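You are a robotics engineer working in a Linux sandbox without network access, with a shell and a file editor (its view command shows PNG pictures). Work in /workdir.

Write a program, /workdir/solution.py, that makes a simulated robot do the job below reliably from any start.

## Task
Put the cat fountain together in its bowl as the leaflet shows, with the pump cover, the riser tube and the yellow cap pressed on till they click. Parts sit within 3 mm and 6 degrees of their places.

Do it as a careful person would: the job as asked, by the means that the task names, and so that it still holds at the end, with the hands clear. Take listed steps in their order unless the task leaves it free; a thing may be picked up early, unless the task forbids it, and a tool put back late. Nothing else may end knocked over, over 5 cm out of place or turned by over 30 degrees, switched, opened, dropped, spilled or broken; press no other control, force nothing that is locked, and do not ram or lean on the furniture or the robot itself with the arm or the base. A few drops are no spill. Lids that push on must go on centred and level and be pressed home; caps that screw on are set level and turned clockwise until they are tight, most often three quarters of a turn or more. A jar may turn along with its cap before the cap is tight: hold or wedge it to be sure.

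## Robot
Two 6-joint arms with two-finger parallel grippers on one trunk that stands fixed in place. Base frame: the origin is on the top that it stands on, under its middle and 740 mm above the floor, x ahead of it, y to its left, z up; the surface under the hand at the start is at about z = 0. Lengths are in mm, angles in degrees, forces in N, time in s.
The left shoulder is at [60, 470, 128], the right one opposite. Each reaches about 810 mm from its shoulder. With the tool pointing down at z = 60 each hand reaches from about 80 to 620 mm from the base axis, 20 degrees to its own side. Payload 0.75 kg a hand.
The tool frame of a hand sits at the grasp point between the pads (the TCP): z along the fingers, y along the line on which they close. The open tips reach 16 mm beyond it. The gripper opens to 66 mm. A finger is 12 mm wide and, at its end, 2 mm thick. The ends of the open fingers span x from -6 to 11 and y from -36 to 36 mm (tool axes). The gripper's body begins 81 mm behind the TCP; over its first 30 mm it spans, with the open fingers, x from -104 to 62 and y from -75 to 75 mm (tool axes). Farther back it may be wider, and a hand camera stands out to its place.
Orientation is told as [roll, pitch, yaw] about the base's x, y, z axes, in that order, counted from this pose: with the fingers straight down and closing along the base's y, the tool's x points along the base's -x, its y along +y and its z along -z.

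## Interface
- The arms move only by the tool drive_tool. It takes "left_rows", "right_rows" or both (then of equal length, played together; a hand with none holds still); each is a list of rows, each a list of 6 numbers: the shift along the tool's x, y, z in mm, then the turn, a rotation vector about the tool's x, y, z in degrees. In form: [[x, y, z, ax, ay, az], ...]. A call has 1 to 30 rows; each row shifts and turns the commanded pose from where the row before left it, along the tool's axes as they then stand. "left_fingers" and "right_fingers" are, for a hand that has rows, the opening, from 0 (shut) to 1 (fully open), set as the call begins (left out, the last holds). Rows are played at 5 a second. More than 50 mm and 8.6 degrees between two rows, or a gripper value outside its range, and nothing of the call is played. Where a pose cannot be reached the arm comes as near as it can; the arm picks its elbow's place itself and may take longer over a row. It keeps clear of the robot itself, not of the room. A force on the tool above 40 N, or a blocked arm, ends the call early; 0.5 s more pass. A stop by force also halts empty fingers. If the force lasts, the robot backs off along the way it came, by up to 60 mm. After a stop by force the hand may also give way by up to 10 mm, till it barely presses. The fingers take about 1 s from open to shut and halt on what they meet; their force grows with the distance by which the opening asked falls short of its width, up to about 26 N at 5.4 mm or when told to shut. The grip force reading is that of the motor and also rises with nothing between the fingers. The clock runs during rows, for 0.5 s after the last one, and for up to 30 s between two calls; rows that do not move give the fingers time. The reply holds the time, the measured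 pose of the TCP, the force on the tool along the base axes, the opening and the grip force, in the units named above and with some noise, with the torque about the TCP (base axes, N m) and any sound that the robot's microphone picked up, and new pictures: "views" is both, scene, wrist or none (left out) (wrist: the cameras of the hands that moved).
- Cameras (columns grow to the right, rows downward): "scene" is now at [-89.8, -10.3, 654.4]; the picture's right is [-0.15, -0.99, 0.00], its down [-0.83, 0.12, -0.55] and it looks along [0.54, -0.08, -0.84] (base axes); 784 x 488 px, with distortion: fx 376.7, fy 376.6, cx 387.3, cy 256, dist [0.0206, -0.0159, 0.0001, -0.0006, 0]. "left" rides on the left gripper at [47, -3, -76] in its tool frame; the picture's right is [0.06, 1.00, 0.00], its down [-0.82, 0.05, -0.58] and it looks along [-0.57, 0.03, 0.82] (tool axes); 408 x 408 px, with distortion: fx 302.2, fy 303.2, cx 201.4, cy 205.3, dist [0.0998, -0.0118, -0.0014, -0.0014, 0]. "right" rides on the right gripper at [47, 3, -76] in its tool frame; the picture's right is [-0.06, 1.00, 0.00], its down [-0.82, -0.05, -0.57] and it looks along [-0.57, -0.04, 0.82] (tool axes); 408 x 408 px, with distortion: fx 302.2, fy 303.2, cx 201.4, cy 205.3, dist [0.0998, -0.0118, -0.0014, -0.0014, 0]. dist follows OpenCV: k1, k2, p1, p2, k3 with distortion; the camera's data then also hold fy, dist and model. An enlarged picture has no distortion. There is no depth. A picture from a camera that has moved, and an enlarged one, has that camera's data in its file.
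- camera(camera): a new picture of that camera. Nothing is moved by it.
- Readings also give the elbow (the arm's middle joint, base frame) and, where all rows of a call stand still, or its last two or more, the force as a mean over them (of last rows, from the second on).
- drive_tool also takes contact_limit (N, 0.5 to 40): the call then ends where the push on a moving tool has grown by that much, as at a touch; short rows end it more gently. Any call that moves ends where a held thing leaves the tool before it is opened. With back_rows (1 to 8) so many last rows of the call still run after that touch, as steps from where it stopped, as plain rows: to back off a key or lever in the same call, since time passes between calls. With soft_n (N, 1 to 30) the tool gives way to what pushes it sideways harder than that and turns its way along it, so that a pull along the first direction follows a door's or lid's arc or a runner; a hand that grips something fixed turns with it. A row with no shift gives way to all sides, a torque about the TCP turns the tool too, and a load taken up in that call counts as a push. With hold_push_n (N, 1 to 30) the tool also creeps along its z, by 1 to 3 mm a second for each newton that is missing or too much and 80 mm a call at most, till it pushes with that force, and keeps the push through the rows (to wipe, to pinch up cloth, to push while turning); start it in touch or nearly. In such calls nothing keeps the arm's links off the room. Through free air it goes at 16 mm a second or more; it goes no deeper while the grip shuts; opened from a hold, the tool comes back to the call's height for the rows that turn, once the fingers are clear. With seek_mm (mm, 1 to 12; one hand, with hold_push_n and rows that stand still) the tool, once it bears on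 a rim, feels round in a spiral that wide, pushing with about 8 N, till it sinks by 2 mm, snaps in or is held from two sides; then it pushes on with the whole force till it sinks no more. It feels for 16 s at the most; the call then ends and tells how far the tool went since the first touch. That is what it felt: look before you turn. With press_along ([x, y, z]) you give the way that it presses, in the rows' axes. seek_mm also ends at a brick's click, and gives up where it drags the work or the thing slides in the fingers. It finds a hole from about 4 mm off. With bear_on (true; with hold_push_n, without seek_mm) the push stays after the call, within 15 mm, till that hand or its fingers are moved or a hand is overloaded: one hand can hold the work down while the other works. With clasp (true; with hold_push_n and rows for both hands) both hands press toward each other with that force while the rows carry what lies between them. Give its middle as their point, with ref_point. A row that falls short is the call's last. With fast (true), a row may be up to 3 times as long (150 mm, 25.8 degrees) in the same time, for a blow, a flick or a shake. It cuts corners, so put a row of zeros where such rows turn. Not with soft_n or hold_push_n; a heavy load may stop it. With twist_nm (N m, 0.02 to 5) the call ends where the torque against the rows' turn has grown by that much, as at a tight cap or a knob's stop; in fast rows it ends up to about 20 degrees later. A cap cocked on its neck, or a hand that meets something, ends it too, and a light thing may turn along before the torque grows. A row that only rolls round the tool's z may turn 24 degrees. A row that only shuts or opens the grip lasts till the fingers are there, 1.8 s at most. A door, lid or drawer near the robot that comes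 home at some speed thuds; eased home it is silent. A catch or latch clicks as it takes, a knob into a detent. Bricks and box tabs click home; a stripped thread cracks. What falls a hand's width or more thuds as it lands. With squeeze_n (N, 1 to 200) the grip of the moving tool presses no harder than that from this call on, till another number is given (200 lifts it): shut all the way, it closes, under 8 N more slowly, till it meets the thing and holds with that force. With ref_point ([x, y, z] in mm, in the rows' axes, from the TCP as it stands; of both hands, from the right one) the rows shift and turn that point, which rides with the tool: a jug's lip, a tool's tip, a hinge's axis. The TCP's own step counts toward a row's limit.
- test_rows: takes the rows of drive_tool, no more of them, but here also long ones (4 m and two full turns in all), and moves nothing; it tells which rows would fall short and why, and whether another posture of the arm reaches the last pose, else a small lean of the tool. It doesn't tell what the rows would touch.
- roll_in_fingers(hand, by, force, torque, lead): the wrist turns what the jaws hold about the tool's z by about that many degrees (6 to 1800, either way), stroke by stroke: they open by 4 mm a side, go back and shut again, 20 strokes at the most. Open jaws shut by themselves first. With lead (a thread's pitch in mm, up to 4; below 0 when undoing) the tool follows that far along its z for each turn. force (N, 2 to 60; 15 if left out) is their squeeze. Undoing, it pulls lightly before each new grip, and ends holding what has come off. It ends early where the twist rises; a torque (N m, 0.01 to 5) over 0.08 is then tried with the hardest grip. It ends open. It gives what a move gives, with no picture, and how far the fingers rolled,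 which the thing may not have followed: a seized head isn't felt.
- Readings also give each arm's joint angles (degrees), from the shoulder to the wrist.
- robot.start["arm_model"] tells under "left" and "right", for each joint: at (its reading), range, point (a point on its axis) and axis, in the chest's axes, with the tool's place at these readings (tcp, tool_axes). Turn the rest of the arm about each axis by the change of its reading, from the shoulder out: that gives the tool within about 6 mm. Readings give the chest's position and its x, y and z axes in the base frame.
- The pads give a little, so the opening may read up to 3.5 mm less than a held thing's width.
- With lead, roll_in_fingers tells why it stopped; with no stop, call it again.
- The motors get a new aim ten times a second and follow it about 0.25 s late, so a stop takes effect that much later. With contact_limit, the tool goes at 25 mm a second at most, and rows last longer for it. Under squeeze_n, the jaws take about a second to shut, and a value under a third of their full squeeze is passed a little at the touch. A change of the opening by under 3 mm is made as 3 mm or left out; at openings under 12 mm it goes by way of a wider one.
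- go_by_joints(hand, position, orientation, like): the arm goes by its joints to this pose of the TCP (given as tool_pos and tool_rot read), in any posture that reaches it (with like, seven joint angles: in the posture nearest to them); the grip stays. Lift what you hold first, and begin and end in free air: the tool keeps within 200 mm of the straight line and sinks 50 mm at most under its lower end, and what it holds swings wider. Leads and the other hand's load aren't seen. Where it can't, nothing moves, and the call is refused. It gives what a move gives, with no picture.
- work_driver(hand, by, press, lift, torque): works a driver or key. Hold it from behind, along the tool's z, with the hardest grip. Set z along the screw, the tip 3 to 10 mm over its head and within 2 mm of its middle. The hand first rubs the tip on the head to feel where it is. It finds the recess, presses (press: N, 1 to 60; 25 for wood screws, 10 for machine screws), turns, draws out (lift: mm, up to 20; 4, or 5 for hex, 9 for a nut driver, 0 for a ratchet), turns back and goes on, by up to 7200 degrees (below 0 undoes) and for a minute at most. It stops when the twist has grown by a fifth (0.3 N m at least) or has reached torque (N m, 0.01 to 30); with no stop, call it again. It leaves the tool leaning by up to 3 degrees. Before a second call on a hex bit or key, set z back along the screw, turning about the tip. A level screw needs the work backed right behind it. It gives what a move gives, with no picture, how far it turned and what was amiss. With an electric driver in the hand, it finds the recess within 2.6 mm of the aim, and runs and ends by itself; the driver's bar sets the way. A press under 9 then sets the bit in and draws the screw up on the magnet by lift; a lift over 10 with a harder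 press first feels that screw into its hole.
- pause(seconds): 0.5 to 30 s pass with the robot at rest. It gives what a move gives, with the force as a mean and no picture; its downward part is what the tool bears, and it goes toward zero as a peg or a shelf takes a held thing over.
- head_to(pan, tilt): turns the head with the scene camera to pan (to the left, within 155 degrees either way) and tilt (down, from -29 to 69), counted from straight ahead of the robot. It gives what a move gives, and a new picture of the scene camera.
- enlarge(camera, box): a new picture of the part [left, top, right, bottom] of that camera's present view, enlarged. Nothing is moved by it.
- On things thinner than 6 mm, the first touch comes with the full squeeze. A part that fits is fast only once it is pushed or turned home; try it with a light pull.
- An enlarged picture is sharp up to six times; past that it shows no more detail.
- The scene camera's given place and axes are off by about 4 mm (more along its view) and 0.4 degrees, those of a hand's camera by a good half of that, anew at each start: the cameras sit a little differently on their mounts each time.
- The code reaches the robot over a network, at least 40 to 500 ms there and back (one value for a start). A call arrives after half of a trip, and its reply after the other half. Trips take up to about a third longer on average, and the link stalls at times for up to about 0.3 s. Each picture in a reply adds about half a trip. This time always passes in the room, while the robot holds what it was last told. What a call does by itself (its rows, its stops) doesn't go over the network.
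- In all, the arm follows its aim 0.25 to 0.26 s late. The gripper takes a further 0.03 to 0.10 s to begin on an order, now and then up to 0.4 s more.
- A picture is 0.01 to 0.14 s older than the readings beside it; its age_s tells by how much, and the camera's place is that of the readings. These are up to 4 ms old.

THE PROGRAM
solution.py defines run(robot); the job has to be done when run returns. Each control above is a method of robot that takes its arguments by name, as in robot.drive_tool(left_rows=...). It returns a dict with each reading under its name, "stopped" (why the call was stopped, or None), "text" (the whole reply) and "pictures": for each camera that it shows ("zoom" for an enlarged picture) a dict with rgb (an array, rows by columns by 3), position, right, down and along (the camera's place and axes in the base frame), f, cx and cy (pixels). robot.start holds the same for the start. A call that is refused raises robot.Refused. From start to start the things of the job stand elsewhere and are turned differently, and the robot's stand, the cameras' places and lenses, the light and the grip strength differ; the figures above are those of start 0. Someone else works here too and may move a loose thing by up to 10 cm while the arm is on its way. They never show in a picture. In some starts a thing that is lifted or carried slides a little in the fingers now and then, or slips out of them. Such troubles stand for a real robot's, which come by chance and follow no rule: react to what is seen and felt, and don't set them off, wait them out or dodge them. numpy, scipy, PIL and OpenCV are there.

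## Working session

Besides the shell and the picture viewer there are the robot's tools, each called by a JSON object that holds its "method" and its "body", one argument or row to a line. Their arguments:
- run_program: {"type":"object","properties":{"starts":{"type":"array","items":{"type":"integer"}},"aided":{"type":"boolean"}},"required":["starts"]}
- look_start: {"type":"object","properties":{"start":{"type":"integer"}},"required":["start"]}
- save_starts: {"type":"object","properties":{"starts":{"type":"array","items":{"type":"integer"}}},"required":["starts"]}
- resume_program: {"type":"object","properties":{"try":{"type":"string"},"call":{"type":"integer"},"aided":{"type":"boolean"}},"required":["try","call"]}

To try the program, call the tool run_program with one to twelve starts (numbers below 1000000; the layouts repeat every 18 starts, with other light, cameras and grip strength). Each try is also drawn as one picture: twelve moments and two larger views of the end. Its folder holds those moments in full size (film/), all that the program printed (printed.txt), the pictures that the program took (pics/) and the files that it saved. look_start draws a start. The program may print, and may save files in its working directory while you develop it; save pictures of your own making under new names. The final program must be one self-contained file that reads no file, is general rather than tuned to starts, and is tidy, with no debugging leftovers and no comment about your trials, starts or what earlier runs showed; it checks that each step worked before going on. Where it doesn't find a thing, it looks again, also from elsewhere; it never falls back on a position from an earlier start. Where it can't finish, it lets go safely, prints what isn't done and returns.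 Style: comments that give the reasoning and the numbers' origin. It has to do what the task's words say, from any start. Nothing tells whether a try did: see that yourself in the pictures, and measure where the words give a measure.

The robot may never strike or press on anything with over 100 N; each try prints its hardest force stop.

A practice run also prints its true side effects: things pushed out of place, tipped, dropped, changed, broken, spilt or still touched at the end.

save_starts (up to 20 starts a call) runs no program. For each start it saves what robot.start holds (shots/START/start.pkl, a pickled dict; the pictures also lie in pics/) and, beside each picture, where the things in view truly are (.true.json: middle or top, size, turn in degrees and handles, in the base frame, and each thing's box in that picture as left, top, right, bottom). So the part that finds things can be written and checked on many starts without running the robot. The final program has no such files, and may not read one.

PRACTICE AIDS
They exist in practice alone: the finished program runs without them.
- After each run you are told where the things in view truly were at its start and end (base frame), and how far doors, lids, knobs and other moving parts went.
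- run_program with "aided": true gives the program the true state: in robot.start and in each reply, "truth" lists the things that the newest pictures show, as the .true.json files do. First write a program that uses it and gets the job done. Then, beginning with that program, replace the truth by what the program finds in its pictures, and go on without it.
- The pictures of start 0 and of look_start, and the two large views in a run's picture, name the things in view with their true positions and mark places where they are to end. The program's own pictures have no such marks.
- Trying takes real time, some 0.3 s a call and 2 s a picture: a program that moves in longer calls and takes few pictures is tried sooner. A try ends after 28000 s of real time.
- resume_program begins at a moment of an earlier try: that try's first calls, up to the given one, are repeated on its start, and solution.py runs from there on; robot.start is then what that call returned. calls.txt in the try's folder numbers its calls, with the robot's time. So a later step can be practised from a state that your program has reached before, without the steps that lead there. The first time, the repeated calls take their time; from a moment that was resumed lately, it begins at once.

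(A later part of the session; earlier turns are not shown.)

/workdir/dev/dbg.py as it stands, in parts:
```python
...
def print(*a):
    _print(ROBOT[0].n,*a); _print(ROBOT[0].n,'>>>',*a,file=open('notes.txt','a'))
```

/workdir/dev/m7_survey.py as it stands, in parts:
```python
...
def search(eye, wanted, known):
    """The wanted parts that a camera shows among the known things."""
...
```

{"method": "run_program", "body": {
  "starts": [3,13,15,16]
}}

```text
start 3: the program ran to its end; ended at 691 s after 516 calls; force stops 0; side effects: none; picture: runs/025_start3/film.png
truly, at the start (base frame, mm): fountain bowl middle [325.0, -66.0, 36.0], turned 91.0 degrees; fountain pump middle [177.0, -6.0, 11.0], turned 94.0 degrees; impeller middle [109.0, 79.0, 11.0], turned 159.0 degrees; foam sleeve middle [137.0, 201.0, 13.0], turned -179.0 degrees; filter carrier middle [351.0, 135.0, 11.0], turned -84.0 degrees; filter cartridge middle [353.0, -411.0, 10.0], turned 174.0 degrees; filter cartridge middle [381.0, 334.0, 10.0], turned -152.0 degrees; drinking dish middle [365.0, -255.0, 11.0], turned -90.0 degrees; fountain flower middle [42.0, -334.0, 9.0], turned -103.0 degrees; pump cover middle [163.0, -125.0, 12.0], turned 69.0 degrees; riser tube middle [215.0, 188.0, 50.0], turned -91.0 degrees; bubbler cap middle [86.0, -51.0, 8.0], turned 179.0 degrees; drying holder middle [214.0, 162.0, 14.0], turned -91.0 degrees; leaflet middle [578.0, 58.0, 133.0], turned -90.0 degrees
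truly, at the end (base frame, mm): fountain bowl middle [325.0, -66.0, 36.0], turned 91.0 degrees; fountain pump middle [325.0, -66.0, 19.0], turned 78.0 degrees; impeller middle [325.0, -66.0, 25.0], turned 156.0 degrees; foam sleeve middle [137.0, 201.0, 13.0], turned -179.0 degrees; filter carrier middle [351.0, 135.0, 11.0], turned -84.0 degrees; filter cartridge middle [353.0, -411.0, 10.0], turned 174.0 degrees; filter cartridge middle [381.0, 334.0, 10.0], turned -152.0 degrees; drinking dish middle [365.0, -255.0, 11.0], turned -90.0 degrees; fountain flower middle [42.0, -334.0, 9.0], turned -103.0 degrees; pump cover middle [163.0, -125.0, 12.0], turned 69.0 degrees; riser tube middle [215.0, 188.0, 50.0], turned -91.0 degrees; bubbler cap middle [86.0, -51.0, 8.0], turned 179.0 degrees; drying holder middle [214.0, 162.0, 14.0], turned -91.0 degrees
119 not seated impeller [-0.36 -1.04  3.51  0.68 -0.34  4.42]
130 Trouble: the fingers missed the impeller
212 Trouble: the impeller is nowhere to be seen
289 Trouble: the impeller is nowhere to be seen
365 Trouble: the impeller is nowhere to be seen
441 Trouble: the impeller is nowhere to be seen
515 Trouble: the impeller is nowhere to be seen
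516 Not fitted: impeller, pump cover, foam sleeve, riser tube, filter carrier, filter cartridge, filter cartridge, drinking dish, flower, yellow cap

start 13: the program ran to its end; ended at 1355 s after 870 calls; force stops 0; side effects: none; picture: runs/025_start13/film.png
truly, at the start (base frame, mm): fountain bowl middle [329.0, -148.0, 36.0], turned -95.0 degrees; fountain pump middle [427.0, -596.0, 11.0], turned 115.0 degrees; impeller middle [90.0, 212.0, 11.0], turned 124.0 degrees; foam sleeve middle [168.0, -126.0, 13.0], turned 44.0 degrees; filter carrier middle [349.0, 58.0, 11.0], turned -77.0 degrees; filter cartridge middle [236.0, -580.0, 10.0], turned 44.0 degrees; filter cartridge middle [318.0, 237.0, 10.0], turned -3.0 degrees; drinking dish middle [396.0, -382.0, 11.0], turned 8.0 degrees; fountain flower middle [176.0, -251.0, 9.0], turned -170.0 degrees; pump cover middle [90.0, -257.0, 12.0], turned 133.0 degrees; riser tube middle [147.0, 140.0, 50.0], turned -58.0 degrees; bubbler cap middle [461.0, 261.0, 8.0], turned 28.0 degrees; leaflet middle [610.0, -223.0, 133.0], turned -89.0 degrees; drying holder middle [161.0, 118.0, 14.0], turned -58.0 degrees
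truly, at the end (base frame, mm): fountain bowl middle [329.0, -148.0, 36.0], turned -95.0 degrees; fountain pump middle [329.0, -148.0, 19.0], turned 174.0 degrees; foam sleeve middle [329.0, -148.0, 28.0], turned 12.0 degrees; filter cartridge middle [368.0, -147.0, 57.0], turned -90.0 degrees; drinking dish middle [329.0, -148.0, 77.0], turned 60.0 degrees; fountain flower middle [330.0, -147.0, 97.0], turned 180.0 degrees; riser tube middle [329.0, -148.0, 78.0], turned -90.0 degrees; bubbler cap middle [220.0, -280.0, 8.0], turned -91.0 degrees; leaflet middle [610.0, -223.0, 133.0], turned -89.0 degrees; drying holder middle [162.0, 117.0, 14.0], turned -58.0 degrees
52 Trouble: the right arm was stopped: stopped in row 7 (right hand): the held thing left the tool; the commanded pose is now the measured one
153 Trouble: no hand can bring the impeller to its place
536 Trouble: the left arm was stopped: stopped in row 8 (left hand): the held thing left the tool; the commanded pose is now the measured one
596 Trouble: the yellow cap does not go in
659 Trouble: the yellow cap does not go in
723 Trouble: the yellow cap does not go in
786 Trouble: the yellow cap does not go in
860 Trouble: the yellow cap does not go in
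870 Not fitted: yellow cap

start 15: the program ran to its end; ended at 1138 s after 851 calls; force stops 0; side effects: none; picture: runs/025_start15/film.png
truly, at the start (base frame, mm): fountain bowl middle [322.0, -150.0, 36.0], turned -92.0 degrees; fountain pump middle [161.0, -191.0, 11.0], turned -173.0 degrees; impeller middle [420.0, 278.0, 11.0], turned 88.0 degrees; foam sleeve middle [151.0, 241.0, 13.0], turned -47.0 degrees; filter carrier middle [383.0, 83.0, 11.0], turned -1.0 degrees; filter cartridge middle [272.0, -617.0, 10.0], turned 131.0 degrees; filter cartridge middle [290.0, 250.0, 10.0], turned 5.0 degrees; drinking dish middle [348.0, -405.0, 11.0], turned -80.0 degrees; fountain flower middle [95.0, -337.0, 9.0], turned -165.0 degrees; pump cover middle [191.0, -491.0, 12.0], turned -90.0 degrees; riser tube middle [184.0, 65.0, 50.0], turned -96.0 degrees; bubbler cap middle [249.0, -29.0, 8.0], turned 36.0 degrees; drying holder middle [181.0, 40.0, 14.0], turned -96.0 degrees; leaflet middle [611.0, -111.0, 133.0], turned -97.0 degrees
truly, at the end (base frame, mm): fountain bowl middle [322.0, -150.0, 36.0], turned -92.0 degrees; drinking dish middle [322.0, -150.0, 77.0], turned -47.0 degrees; fountain flower middle [95.0, -337.0, 9.0], turned -165.0 degrees; riser tube middle [322.0, -151.0, 78.0], turned -111.0 degrees; bubbler cap middle [249.0, -29.0, 8.0], turned 36.0 degrees
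111 Trouble: no hand can bring the impeller to its place
289 Trouble: no hand can bring the foam sleeve to its place
508 Trouble: the riser tube is not where it was
548 not seated drinking dish [-0.22  3.37 -1.77  0.35 -0.73  0.45]
578 not seated drinking dish [-0.02  3.4  -1.66  0.26 -0.73  0.2 ]
610 not seated drinking dish [-0.31  3.63 -1.77  0.22 -0.74  0.3 ]
610 Trouble: the drinking dish does not stay in its place
670 Trouble: the drinking dish is nowhere to be seen
730 Trouble: the drinking dish is nowhere to be seen
790 Trouble: the drinking dish is nowhere to be seen
850 Trouble: the drinking dish is nowhere to be seen
851 Not fitted: drinking dish, flower, yellow cap

start 16: the program ran to its end; ended at 790 s after 457 calls; force stops 0; side effects: none; picture: runs/025_start16/film.png
truly, at the start (base frame, mm): fountain bowl middle [360.0, -100.0, 36.0], turned -90.0 degrees; fountain pump middle [201.0, -100.0, 11.0], turned 65.0 degrees; impeller middle [492.0, -103.0, 11.0], turned 59.0 degrees; foam sleeve middle [98.0, 70.0, 13.0], turned 74.0 degrees; filter carrier middle [404.0, 114.0, 11.0], turned -86.0 degrees; filter cartridge middle [515.0, -556.0, 10.0], turned 96.0 degrees; filter cartridge middle [421.0, 343.0, 10.0], turned -105.0 degrees; drinking dish middle [361.0, -323.0, 11.0], turned -83.0 degrees; fountain flower middle [355.0, -495.0, 9.0], turned -27.0 degrees; pump cover middle [151.0, -229.0, 12.0], turned 139.0 degrees; riser tube middle [264.0, 174.0, 50.0], turned -92.0 degrees; bubbler cap middle [217.0, -20.0, 8.0], turned -111.0 degrees; drying holder middle [263.0, 148.0, 14.0], turned -92.0 degrees; leaflet middle [656.0, -173.0, 133.0], turned -84.0 degrees
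truly, at the end (base frame, mm): fountain bowl middle [360.0, -100.0, 36.0], turned -90.0 degrees; fountain pump middle [360.0, -101.0, 19.0], turned 32.0 degrees; impeller middle [359.0, -101.0, 25.0], turned -58.0 degrees; filter carrier middle [359.0, -100.0, 55.0], turned -87.0 degrees; filter cartridge middle [397.0, -100.0, 57.0], turned -87.0 degrees; drinking dish middle [359.0, -101.0, 77.0], turned -57.0 degrees; fountain flower middle [360.0, -101.0, 97.0], turned 63.0 degrees; bubbler cap middle [360.0, -101.0, 116.0], turned -142.0 degrees; drying holder middle [263.0, 148.0, 14.0], turned -92.0 degrees
457 The fountain is put together.
```

```bash
cd /workdir/runs; grep -v confirm 025_start3/notes.txt | sed -n '1,60p' | cut -c1-110; echo; grep -v confirm 025_start13/notes.txt | awk '$1<170 || ($1>515 && $1<600)' | cut -c1-120
```

```text
4 leaflet 0.87/120 d[0. 0. 0. 0. 0. 0.] [485.7 57. 0.6] 1
16 rim 0.96/282 d[-0.7 -0. 0.6 -0. -0.1 -0. ]
34 cal [325.8 -65. 0.4] 0.9 16 [ 0.5 0.1 -0.3 -1.1 -0.2 -0. ] [-1.9 0. -0.4 3.6 2.5 0.6]
35 rim 0.95/282 d[ 0. -0. -0. 0. -0. 0.]
36 PLAN pump right 0 0
37 rim 0.96/282 d[ 0. -0. 0. -0. -0. -0.]
41 sight bowl 0.86/389 d[ 0.1 -0.5 -0. 0. 0. 0. ]
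45 pick pump 0.71/325 d[-1.4 -0.5 1.9 -0.2 0. -0. ]
47 pick pump 0.68/408 d[ 0.3 -0.2 0.2 -0.1 -0.1 0. ]
54 grip [ 1. 0.6 -2. ] 44.2 46
56 hold pump 0.61/342 d[ 0.7 0.9 0.1 -0.1 -0.2 -0. ]
60 rim 0.88/179 d[-0.1 -0. 0. -0. 0. -0. ]
63 hold pump 0.61/348 d[ 0.1 -0.1 0.1 -0.1 -0.2 -0. ]
73 lined up 0.6 [-0. -0.1 -4.3 -0.6 0.3 -0.1]
74 down 1.1 [ 0.4 0.2 -0.7 -0.1 -0. -0. ] [ 1.6 2.5 -0.7]
78 inspect pump 0.69/407 d[-0.1 0.1 -0.9 -0.6 0. 0. ]
79 PLAN impeller right 3 0
80 rim 0.85/158 d[ 0.1 -0. 0. -0. 0. -0. ]
83 sight pump 0.69/400 d[-0.1 -0. 0.1 -0.1 -0. -0. ]
87 pick impeller 0.68/245 d[-1. -1.8 1.4 0.1 -0.6 -0.1]
89 pick impeller 0.65/325 d[ 0. 0.3 -0.3 0.2 -0.6 -0. ]
97 grip [-0.3 1.2 -0. ] 19.9 21
99 hold impeller 0.59/267 d[ 0.8 0.6 0.1 0.4 -0.3 0. ]
103 rim 0.88/184 d[ 0.1 -0. 0. -0. 0. -0. ]
106 hold impeller 0.56/273 d[-0.2 -0.5 1.1 0.4 -0.6 0.2]
114 lined up 0.2 [ 0.1 -0.3 -0.7 -0. 0.1 0. ]
115 down 7.9 [-0.7 -1.6 7.8 -0. 0.1 0. ] [ 0.5 0.6 -0.8]
119 inspect impeller 0.44/320 d[-0.4 -1. 3.5 0.7 -0.3 4.4]
119 >>> not seated impeller [-0.36 -1.04  3.51  0.68 -0.34  4.42]
122 pick impeller 0.63/215 d[ 0. 0.2 -1.6 -0.3 -0.3 1.3]
124 pick impeller 0.66/289 d[ 0.2 0.4 -0.8 0.7 -0.5 0. ]
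130 grip [-0.1 0.2 1.1] 25.6 21
130 >>> Trouble: the fingers missed the impeller
135 rim 0.94/164 d[ 0.2 0.1 0. 0. -0. 0. ]
136 leaflet 0.87/120 d[0. 0. 0. 0. 0. 0.] [484.2 58.2 0.4] 1
212 >>> Trouble: the impeller is nowhere to be seen
214 rim 0.94/164 d[ 0.2 0.1 0. 0. -0. 0. ]
215 leaflet 0.88/120 d[0. 0. 0. 0. 0. 0.] [484.2 58.2 0.4] 1
289 >>> Trouble: the impeller is nowhere to be seen
291 rim 0.94/164 d[ 0.2 0.1 0. 0. -0. 0. ]
292 leaflet 0.87/120 d[0. 0. 0. 0. 0. 0.] [484.2 58.2 0.4] 1
365 >>> Trouble: the impeller is nowhere to be seen
367 rim 0.94/164 d[ 0.2 0.1 0. 0. -0. 0. ]
368 leaflet 0.87/120 d[0. 0. 0. 0. 0. 0.] [484.3 58.2 0.3] 1
441 >>> Trouble: the impeller is nowhere to be seen
443 rim 0.94/164 d[ 0.2 0.1 0. 0. -0. 0. ]
444 leaflet 0.88/120 d[0. 0. 0. 0. 0. 0.] [484.2 58.2 0.4] 1
515 >>> Trouble: the impeller is nowhere to be seen
516 >>> Not fitted: impeller, pump cover, foam sleeve, riser tube, filter carrier, filter cartridge, filter ca

4 leaflet 0.90/116 d[0. 0. 0. 0. 0. 0.] [ 520.2 -226.7 -9.7] 1
16 rim 0.89/281 d[-0.4 -0. 0.2 0.4 0.4 0. ]
34 cal [ 328.8 -145.8 0. ] 1.1 16 [ 1.3 0.2 0. -1.9 -1.3 -3. ] [-1.2 -0.5 0.7 1.4 1.8 0.1]
35 rim 0.89/281 d[-0. 0. 0. 0. 0. -0.]
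35 PLAN pump right 1 0
36 rim 0.89/281 d[-0. 0. 0. 0. 0. -0.]
39 sight bowl 0.88/378 d[-0.2 0.2 0.2 0. 0.1 0. ]
43 pick pump 0.77/325 d[ 4.8 3.7 5.1 -0.2 -0.1 -0. ]
45 pick pump 0.76/404 d[ 0.4 0. -0.1 -0.3 -0.1 -0. ]
51 grip [ 0.3 -0.3 -0.5] 44.0 46
52 >>> Trouble: the right arm was stopped: stopped in row 7 (right hand): the held thing left the tool; the commanded po
58 rim 0.84/166 d[ 0.3 0.2 0. 0. 0. -0. ]
59 leaflet 0.95/116 d[0. 0. 0. 0. 0. 0.] [ 514.8 -221.6 -2.1] 0
71 PLAN pump right 1 0
72 rim 0.90/281 d[-0. 0. 0. 0. 0. -0.]
75 sight bowl 0.88/379 d[-0.1 -0. 0. 0. 0.1 0. ]
79 pick pump 0.77/325 d[ 4.6 3.8 4.9 -0.3 -0. -0. ]
81 pick pump 0.76/408 d[ 0.7 -0. 0.1 -0.3 -0.1 0. ]
86 grip [0.4 0.4 0.4] 43.5 46
88 hold pump 0.69/358 d[-0.2 0.1 0.4 -0.3 -0.1 -0. ]
92 rim 0.85/185 d[ 0. -0. 0. 0. 0. -0.]
95 hold pump 0.71/357 d[ 0.3 -0.2 0.3 -0.2 -0. 0. ]
98 lined up 0.4 [-0.8 -1.3 -4.4 -0.8 0.5 0.1]
99 down -0.8 [ 0. 0.6 -1. 0.1 -0. 0.2] [ 0.4 1.7 -0.4]
103 inspect pump 0.73/401 d[-0.4 1. -0.9 -0.2 -0.6 0. ]
103 RELAY impeller None 0.8879057536731041
107 pick impeller 0.71/239 d[-5. -3.8 -2.7 -0.2 -0.5 -2.1]
109 pick impeller 0.60/324 d[-0.1 0.1 0.2 -0.1 -0.9 0.2]
113 grip [-0.6 0.7 0.2] 19.8 21
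115 hold impeller 0.58/273 d[-0.5 -0.2 -0.6 -0.2 -0.6 -0.3]
119 hold impeller 0.66/273 d[ 0.2 -0.4 -0. -0.3 0.1 0.3]
153 >>> Trouble: no hand can bring the impeller to its place
155 rim 0.85/166 d[ 0.4 0.3 0. 0. 0. -0. ]
156 leaflet 0.95/116 d[0. 0. 0. 0. 0. 0.] [ 514.9 -221.6 -2.1] 0
168 PLAN impeller right 1 0
169 rim 0.90/281 d[-0. 0. 0. 0. 0. -0.]
516 grip [-0.4 0.4 -0.5] 22.0 23
518 hold yellow cap 0.92/157 d[-0.6 0.1 0.2 0. 0.2 0. ]
523 rim 0.52/155 d[ 0.3 -0. -0. 0. 0. -0. ]
526 hold yellow cap 0.92/158 d[-0.1 0.5 -0.1 0.1 0.1 -0. ]
530 lined up 0.3 [-0. 1.2 -3.5 0.9 0.5 0.2]
531 down -2.0 [ 0.4 -0.2 1.1 -0.2 -0.2 -0. ] [ 0.4 -3.9 0.5]
532 press 10 [ 4.1 -8.4 14.2]
534 press 17 [ 5.8 -12.2 16.4]
536 >>> Trouble: the left arm was stopped: stopped in row 8 (left hand): the held thing left the tool; the commanded pos
543 rim 0.48/166 d[ 1.9 -0.1 -0. 0. 0. 0. ]
544 leaflet 0.95/116 d[0. 0. 0. 0. 0. 0.] [ 514.9 -221.6 -2.1] 0
546 PLAN yellow cap right 1 0
547 rim 0.43/281 d[ 0.9 -0.4 0. 0. -0. -0. ]
550 sight riser tube 0.46/114 d[ 1.8 -4.1 1.1 -1.5 0.1 0. ]
553 pick yellow cap 0.73/200 d[ 2.2 1.1 2.7 -0.1 0.2 0. ]
555 pick yellow cap 0.68/278 d[-0.1 0.1 -0.1 -0.1 0.3 0. ]
560 grip [0.1 0.5 0.4] 22.0 23
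562 hold yellow cap 0.61/169 d[ 0.2 0.2 -0.2 -0.5 0.9 -0. ]
567 rim 0.42/212 d[ 0.5 -0.2 0. -0. -0. -0. ]
570 hold yellow cap 0.61/170 d[ 0.2 -0.2 0.1 0.6 0.3 0. ]
573 lined up 0.5 [-0.4 0.9 1. -0. 0.8 -0.2]
574 down -2.0 [ 1.5 2.7 9.1 1. -0.7 -0.1] [-0.8 -0.4 11.6]
577 hold yellow cap 0.45/169 d[ 0.4 0.1 0.6 2.8 -4.5 0.1]
581 lined up 0.3 [ 0.4 0.5 2.6 -0.7 -0. 0.1]
582 down -2.0 [ 1.5 2.5 9.4 1.1 -1. 0.1] [ 0.3 0.1 12.3]
585 hold yellow cap 0.50/169 d[ 0.2 0.4 0.7 1.3 -2.2 0. ]
588 lined up 0.1 [ 0.8 0.7 2.6 -0.4 -0.4 0.2]
589 down -1.0 [ 1.9 2.1 10.4 1. -1.1 0.1] [ 1.9 1. 11.6]
592 hold yellow cap 0.54/167 d[ 0.1 0.4 0.3 0.7 -0.2 0. ]
595 lined up 0.4 [ 0.6 0.4 2.8 -0.4 0.4 0.1]
596 down -0.8 [ 1.6 1.4 10.5 1.1 -0.9 -0.1] [ 0.3 0.1 11.1]
596 >>> Trouble: the yellow cap does not go in
```

```bash
cd /workdir/runs; sed -n '120,156p' 025_start13/calls.txt | cut -c1-150 | head -8; sed -n '50,54p' 025_start13/calls.txt | cut -c1-200; grep -v confirm 025_start13/notes.txt | awk '$1>495 && $1<516' | cut -c1-120; grep -v confirm 025_start15/notes.txt | awk '($1>480 && $1<580)' | cut -c1-120; cd ../dev; cat > f.py <<'E'
import sys,glob,cv2,numpy as np,re
# f.py RUN_start call call ...: fit overlays of those calls
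ims=[]
for arg in sys.argv[1:]:
    r,calls=arg.split(':'); d='/workdir/runs/'+r; T=[]
    for f in sorted(glob.glob(d+'/fits*.jpg'),key=lambda f:int(f.split('fits')[-1][:-4])):
        im=cv2.imread(f); T+=[im[a:a+300,b:b+300] for a in range(0,im.shape[0],300) for b in range(0,im.shape[1],300)]
    N=[int(l.split()[0]) for l in open(d+'/notes.txt') if re.search(r' \d\.\d\d/\d+ ',l)]
    ims+=[T[k] for c in calls.split(',') for k,n in enumerate(N) if n==int(c)]
k=min(4,len(ims)); ims+=[ims[0]*0]*(-len(ims)%k)
cv2.imwrite('/workdir/pics/a.png',np.vstack([np.hstack(ims[r:r+k]) for r in range(0,len(ims),k)]))
E
python3 f.py 025_start3:119,122 025_start13:526,547,550,577 025_start15:508,548
```

```text
120 243.3 s drive_tool
121 245.2 s drive_tool
122 247.5 s drive_tool
123 249.7 s drive_tool
124 249.9 s test_rows
125 250.1 s test_rows
126 250.2 s test_rows
127 250.4 s test_rows
50 129.2 s drive_tool
51 131.2 s drive_tool
52 132.8 s drive_tool
53 133.7 s go_by_joints
54 135.5 s drive_tool
496 down 18.4 [ 0.8 0.4 18.3 0. -0. 0. ] [ 0.4 0.5 -0.1]
497 down -2.0 [ 0.7 0.5 -1.2 0.2 -0.2 0.1] [0.5 0. 2.2]
501 inspect flower 0.71/342 d[ 0.5 0.1 0.2 -0.1 0.3 0.2]
501 PLAN yellow cap left 29 40
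502 rim 0.46/191 d[ 0.4 0. -0. 0. 0. 0. ]
507 sight riser tube 0.55/94 d[ 0. 0.6 0.6 -0.7 -0.4 -0. ]
511 pick yellow cap 0.88/149 d[-8.4 1.7 0.8 0.1 0.2 0. ]
513 pick yellow cap 0.83/260 d[-0. -0. -0.1 0. 0.2 -0. ]
485 grip [ 0.8 0.3 -1.1] 6.8 8
487 hold filter cartridge 0.82/75 d[ 0.1 -0.4 0. -0.6 0.6 0.6]
491 rim 0.85/208 d[ 0. -0. 0. -0. 0. -0.]
494 hold filter cartridge 0.82/74 d[-0. 0.2 0.1 0.4 0.3 -0.2]
497 lined up 0.4 [ 0.1 0.6 -3.4 -0.2 0.3 -0.3]
498 down 3.3 [-0.3 0.3 3.7 -0.1 -0.1 0. ] [ 0. 0.3 -0.4]
499 down -2.0 [-0.1 -0.5 -3. -0.1 0.1 0.1] [-1.1 -0.3 -1.4]
503 inspect filter cartridge 0.67/201 d[-0.1 -0.6 -1.9 2. -0.4 0.3]
503 PLAN drinking dish right 0 0
504 rim 0.83/166 d[ 0.1 0. 0. -0. 0. -0. ]
508 sight riser tube 0.27/169 d[ 0.5 -5.6 1.6 -1.1 0.3 -0. ]
508 >>> Trouble: the riser tube is not where it was
510 rim 0.90/164 d[ 0.3 0.3 0. -0. -0. 0. ]
511 leaflet 0.84/138 d[0. 0. 0. 0. 0. 0.] [514. -95.4 -0.5] -7
515 PLAN drinking dish right 0 0
516 rim 0.92/282 d[ 0. -0. 0. -0. -0. 0.]
519 sight riser tube 0.34/177 d[-0.4 -3.1 0.1 0.5 1.2 0. ]
522 pick drinking dish 0.86/283 d[-0.4 -0.4 -0.1 -0. -0.4 -0. ]
524 pick drinking dish 0.82/227 d[-0.2 -0. 0.4 -0.1 -0.2 0. ]
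528 grip [ 0. -0.5 0.4] 27.2 28
530 hold drinking dish 0.80/127 d[ 1.3 0.3 -1.6 -0.4 -0.9 0.2]
534 rim 0.80/150 d[ 0.1 -0. 0. -0. 0. -0. ]
537 hold drinking dish 0.73/125 d[-1.8 -1.3 2.3 -0.5 0.7 -0.4]
542 lined up 0.5 [ 0.5 -0.1 -3.8 -0.9 0.6 0.2]
543 down 40.4 [ 0.6 -0.1 39.6 -0.1 -0. -0.1] [ 0.8 1.6 -0.3]
544 down -2.0 [-1.5 2.3 1. 0.3 -0.1 0.5] [-0.9 1.4 3.4]
548 inspect drinking dish 0.81/246 d[-0.2 3.4 -1.8 0.4 -0.7 0.5]
548 >>> not seated drinking dish [-0.22  3.37 -1.77  0.35 -0.73  0.45]
551 pick drinking dish 0.81/193 d[-0. -0. -1.6 -0.3 0.8 0.1]
553 pick drinking dish 0.76/168 d[-0. -0.3 1.1 -0.3 0.1 0. ]
558 grip [ 0.1 0.1 -0.9] 27.2 28
560 hold drinking dish 0.72/122 d[ 0.8 0.4 0.3 0.3 -0.5 0.3]
565 rim 0.79/148 d[ 0.1 -0. 0. -0. 0. -0. ]
568 hold drinking dish 0.74/122 d[-0. -0.1 -0.2 -0.1 -0.1 -0.1]
572 lined up 0.4 [-0.1 0.2 -3.1 -0.8 0.7 0.1]
573 down 40.4 [-0.1 -0.1 39. -0.2 0. -0.1] [ 1. 1.1 -1. ]
574 down -2.0 [-0.3 2.8 -0. 0.6 -0.3 0.3] [-0.5 1.4 -0.8]
578 inspect drinking dish 0.80/248 d[-0. 3.4 -1.7 0.3 -0.7 0.2]
578 >>> not seated drinking dish [-0.02  3.4  -1.66  0.26 -0.73  0.2 ]
```

View /workdir/pics/a.png

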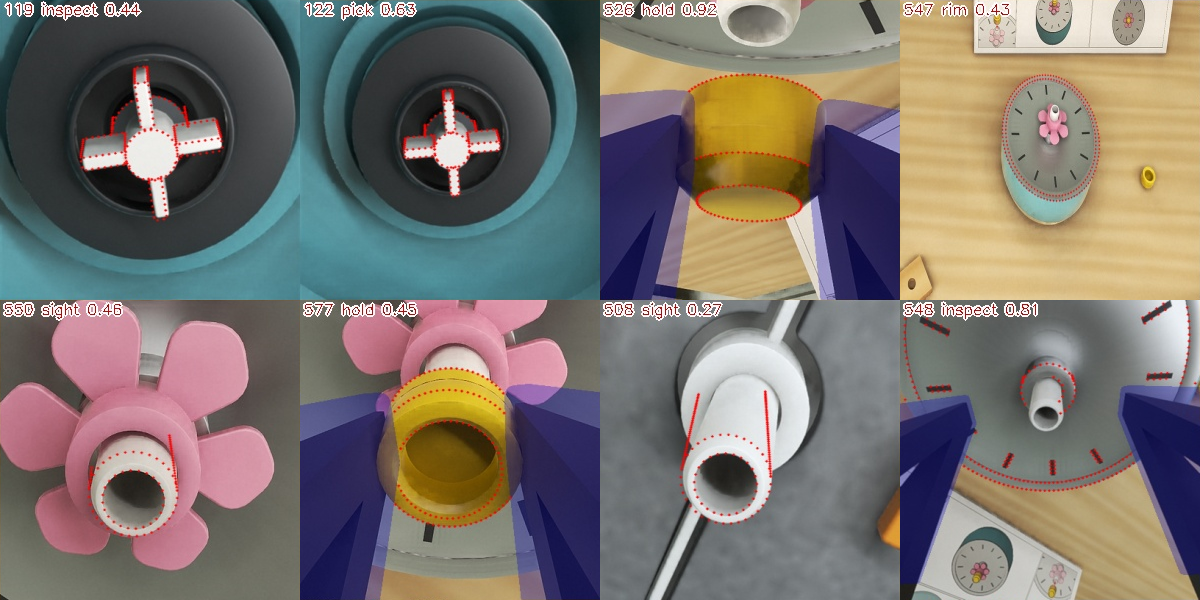

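```bash
cd /workdir/runs; grep -E "cal|PLAN|RELAY|sight|inspect|press|heard" 025_start15/notes.txt | awk '$1<550' | cut -c1-100; echo;  grep -E "cal|PLAN|RELAY|sight|inspect|press|heard" 025_start16/notes.txt | cut -c1-100; python3 - <<'E'
import pickle
log=pickle.load(open('/workdir/runs/025_start13/log.pkl','rb'))
print(log[124][2]['text'][:600])
E
```

```text
34 cal [ 318.6 -147.5 0.2] 2.3 16 [-0.3 0.1 -0.2 1.2 1. -4.5] [ 0.1 0.3 0.4 -1.3 0.9 0.8]
35 PLAN pump right 0 0
39 sight bowl 0.87/383 d[-0.2 -0.1 -0.1 0. -0. 0. ]
69 inspect pump 0.74/398 d[ 0.4 0.5 -1. -0.1 -0.2 -0. ]
69 RELAY impeller None 1.1186953481231439
127 PLAN impeller right 1 0
131 sight pump 0.75/390 d[-0.1 0.1 0.1 -0. -0. -0. ]
166 inspect impeller 0.63/317 d[-0.2 -0.6 1.4 0.5 -0.6 -2.9]
172 PLAN pump cover right 4 5
176 sight pump 0.72/361 d[-0.1 -0.3 -0.3 -0.2 -0.2 -0. ]
204 heard snap
204 press 10 [ 0.8 0.5 12.6]
209 inspect pump cover 0.76/424 d[ 0.3 0.6 1.1 -0. 0. 0. ]
209 RELAY foam sleeve None 0.7534014903944399
303 PLAN foam sleeve right 0 0
307 sight pump cover 0.75/421 d[-0.3 0.1 0. 0.1 0.1 0. ]
332 inspect foam sleeve 0.90/363 d[ 0.4 0. -0.2 0. -0. 0. ]
333 PLAN riser tube right 5 5
337 sight pump cover 0.67/374 d[ 0.3 0.1 0. 0.1 -0.4 0. ]
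359 press 10 [ 0.4 0.7 12.6]
361 press 17 [ 0.4 1.3 18.8]
363 heard snap
363 press 24 [ 1.4 2.2 21.7]
368 inspect riser tube 0.81/219 d[-0.4 -0.8 1.1 0.3 -0.2 -0. ]
368 PLAN filter carrier right 19 25
372 sight riser tube 0.78/164 d[-0.2 -0.3 -0.1 0.2 -0.1 0. ]
411 inspect filter carrier 0.49/305 d[-0.2 0. -1.5 -0. 0.1 -1.8]
411 PLAN filter cartridge right 5 5
416 sight filter carrier 0.51/329 d[-1.1 -0.1 3.4 -0.2 0.4 0.7]
447 inspect filter cartridge 0.70/222 d[ 0.3 0.4 -2.4 -0.6 -2. -0.1]
447 RELAY filter cartridge None 16.36114172178545
467 PLAN filter cartridge right 20 10
473 sight filter carrier 0.51/394 d[ 1.5 0.7 0.3 0.6 0.1 -0.9]
503 inspect filter cartridge 0.67/201 d[-0.1 -0.6 -1.9 2. -0.4 0.3]
503 PLAN drinking dish right 0 0
508 sight riser tube 0.27/169 d[ 0.5 -5.6 1.6 -1.1 0.3 -0. ]
515 PLAN drinking dish right 0 0
519 sight riser tube 0.34/177 d[-0.4 -3.1 0.1 0.5 1.2 0. ]
548 inspect drinking dish 0.81/246 d[-0.2 3.4 -1.8 0.4 -0.7 0.5]

36 cal [ 364.9 -105.2 -0.1] 0.7 16 [-0.4 0.2 -0.1 -1.5 0.2 -0.6] [ 0.1 0.1 -0.3 1.5 -2.8 -1. ]
37 PLAN pump right 0 0
41 sight bowl 0.87/385 d[-0.1 0. 0.1 0. 0. 0. ]
73 inspect pump 0.74/403 d[ 0.5 0.2 -1. 0. -0.1 -0. ]
83 PLAN impeller right 7 0
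88 sight pump 0.72/399 d[-0.2 0.2 -0.1 -0.1 -0. -0. ]
125 inspect impeller 0.59/313 d[-0.3 -0.5 1.2 0.6 -0.6 -1.4]
125 PLAN pump cover right 0 0
129 sight pump 0.72/369 d[-0.1 -0.6 0.2 -0.5 0.1 0. ]
154 press 10 [ 0.6 0.8 14. ]
156 heard snap
156 press 17 [ 2. 2.2 18.3]
161 inspect pump cover 0.75/433 d[-0.2 0.3 0.8 0. 0.2 0. ]
162 PLAN foam sleeve right 1 0
166 sight pump cover 0.73/424 d[-0. -0.1 -0. -0. -0. 0. ]
194 inspect foam sleeve 0.89/375 d[-0. -0.6 -0.1 -0. 0. -0. ]
194 PLAN riser tube left 20 35
200 sight pump cover 0.64/140 d[ 0.4 0.4 0.1 0.1 -0.2 0. ]
228 press 10 [ 1. -1.7 13.7]
230 heard snap
230 press 17 [ 1.5 -2. 20.4]
235 inspect riser tube 0.85/170 d[-0.7 0.9 0.7 -0.1 -0.1 -0. ]
235 PLAN filter carrier right 22 30
241 sight riser tube 0.78/147 d[-0.1 -1.8 -0.9 0.1 0.1 -0. ]
269 inspect filter carrier 0.52/324 d[ 0.2 -0.4 -0.1 -0. 0. 1. ]
269 PLAN filter cartridge left 28 30
276 sight filter carrier 0.52/346 d[ 0.2 1.3 0.5 0.4 -0.2 1.1]
307 inspect filter cartridge 0.60/194 d[-0.2 0.9 0.7 -0.6 0.6 0. ]
307 PLAN filter cartridge right 3 0
315 sight filter carrier 0.53/349 d[-1.2 -0.9 -0.1 -0.3 1.5 0. ]
345 inspect filter cartridge 0.76/206 d[-1.3 -1.5 -0.6 0.2 0.1 -0.3]
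345 PLAN drinking dish right 1 0
350 sight riser tube 0.65/185 d[ 0.1 -0.2 0.1 0.5 -0.9 -0. ]
386 inspect drinking dish 0.79/250 d[ 1.5 1.7 -0.8 0.5 -0.6 -0.1]
386 PLAN flower right 1 0
390 sight riser tube 0.58/146 d[ 0. 0.4 0.4 -0.3 0.9 -0. ]
417 inspect flower 0.72/345 d[-0.3 -0.3 0. -0.1 0.3 0.2]
418 PLAN yellow cap right 2 0
422 sight riser tube 0.50/112 d[-0.5 -0.6 -0.1 -0.3 0.2 -0. ]
449 press 10 [-0.5 -0.4 14.3]
451 heard snap
451 press 17 [ 1.4 1.9 18.8]
456 inspect yellow cap 0.88/278 d[ 0.4 0.2 -0. 0.1 -0. -0. ]
right hand would fall short: row 2, 3 (row 2: the arm would meet the other arm; short by 162.0 mm and 0.0 degrees; no clear posture reaches the last pose from here)
```

```bash
cd /workdir/dev; python3 f.py 025_start15:372,411,416,447,473,503,508,519;  grep -v confirm ../runs/025_start15/notes.txt | awk '($1>390 && $1<450)' | cut -c1-120
```

```text
393 rim 0.84/152 d[ 0.1 -0. 0. -0. 0. -0. ]
396 hold filter carrier 0.62/186 d[-0.5 -0.7 0.1 -0.2 -0.1 -0.6]
405 lined up 0.6 [ 0.9 0.4 -2.5 -0.6 0.5 -0.1]
406 down 62.4 [-0.9 -1.2 61. -0.3 0.3 -0. ] [ 0.7 0.1 -0.3]
407 down -2.0 [ 0.1 0.6 -1. 0.3 -0.2 0.1] [ 0.3 -0.1 1.8]
411 inspect filter carrier 0.49/305 d[-0.2 0. -1.5 -0. 0.1 -1.8]
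411 PLAN filter cartridge right 5 5
412 rim 0.80/137 d[ 0.1 -0. -0. -0. 0. -0. ]
416 sight filter carrier 0.51/329 d[-1.1 -0.1 3.4 -0.2 0.4 0.7]
420 pick filter cartridge 0.74/211 d[-1.3 0.1 0.1 -0.7 -0.2 -0.2]
422 pick filter cartridge 0.67/158 d[ 0.3 0.5 0.5 -0.7 -0.3 0.4]
426 grip [-0.6 -0.6 0.4] 6.8 8
428 hold filter cartridge 0.71/80 d[-0.4 0.2 -0.1 -0.5 -0.3 0.1]
432 rim 0.81/212 d[ 0. 0. -0. -0. 0. -0.]
435 hold filter cartridge 0.72/79 d[ 0. 0.1 -0.1 0. 0.1 -0.1]
441 lined up 0.5 [-0.6 -0.2 -4.3 -0.6 0.8 -0.1]
442 down 3.3 [-0.3 0.2 3.1 0. 0.2 -0.3] [ 0.4 0.4 -1.3]
443 down -2.0 [ 0.1 -0.4 -2. -0. -0. 0. ] [ 0.6 0.8 -0.4]
447 inspect filter cartridge 0.70/222 d[ 0.3 0.4 -2.4 -0.6 -2. -0.1]
447 RELAY filter cartridge None 16.36114172178545
```

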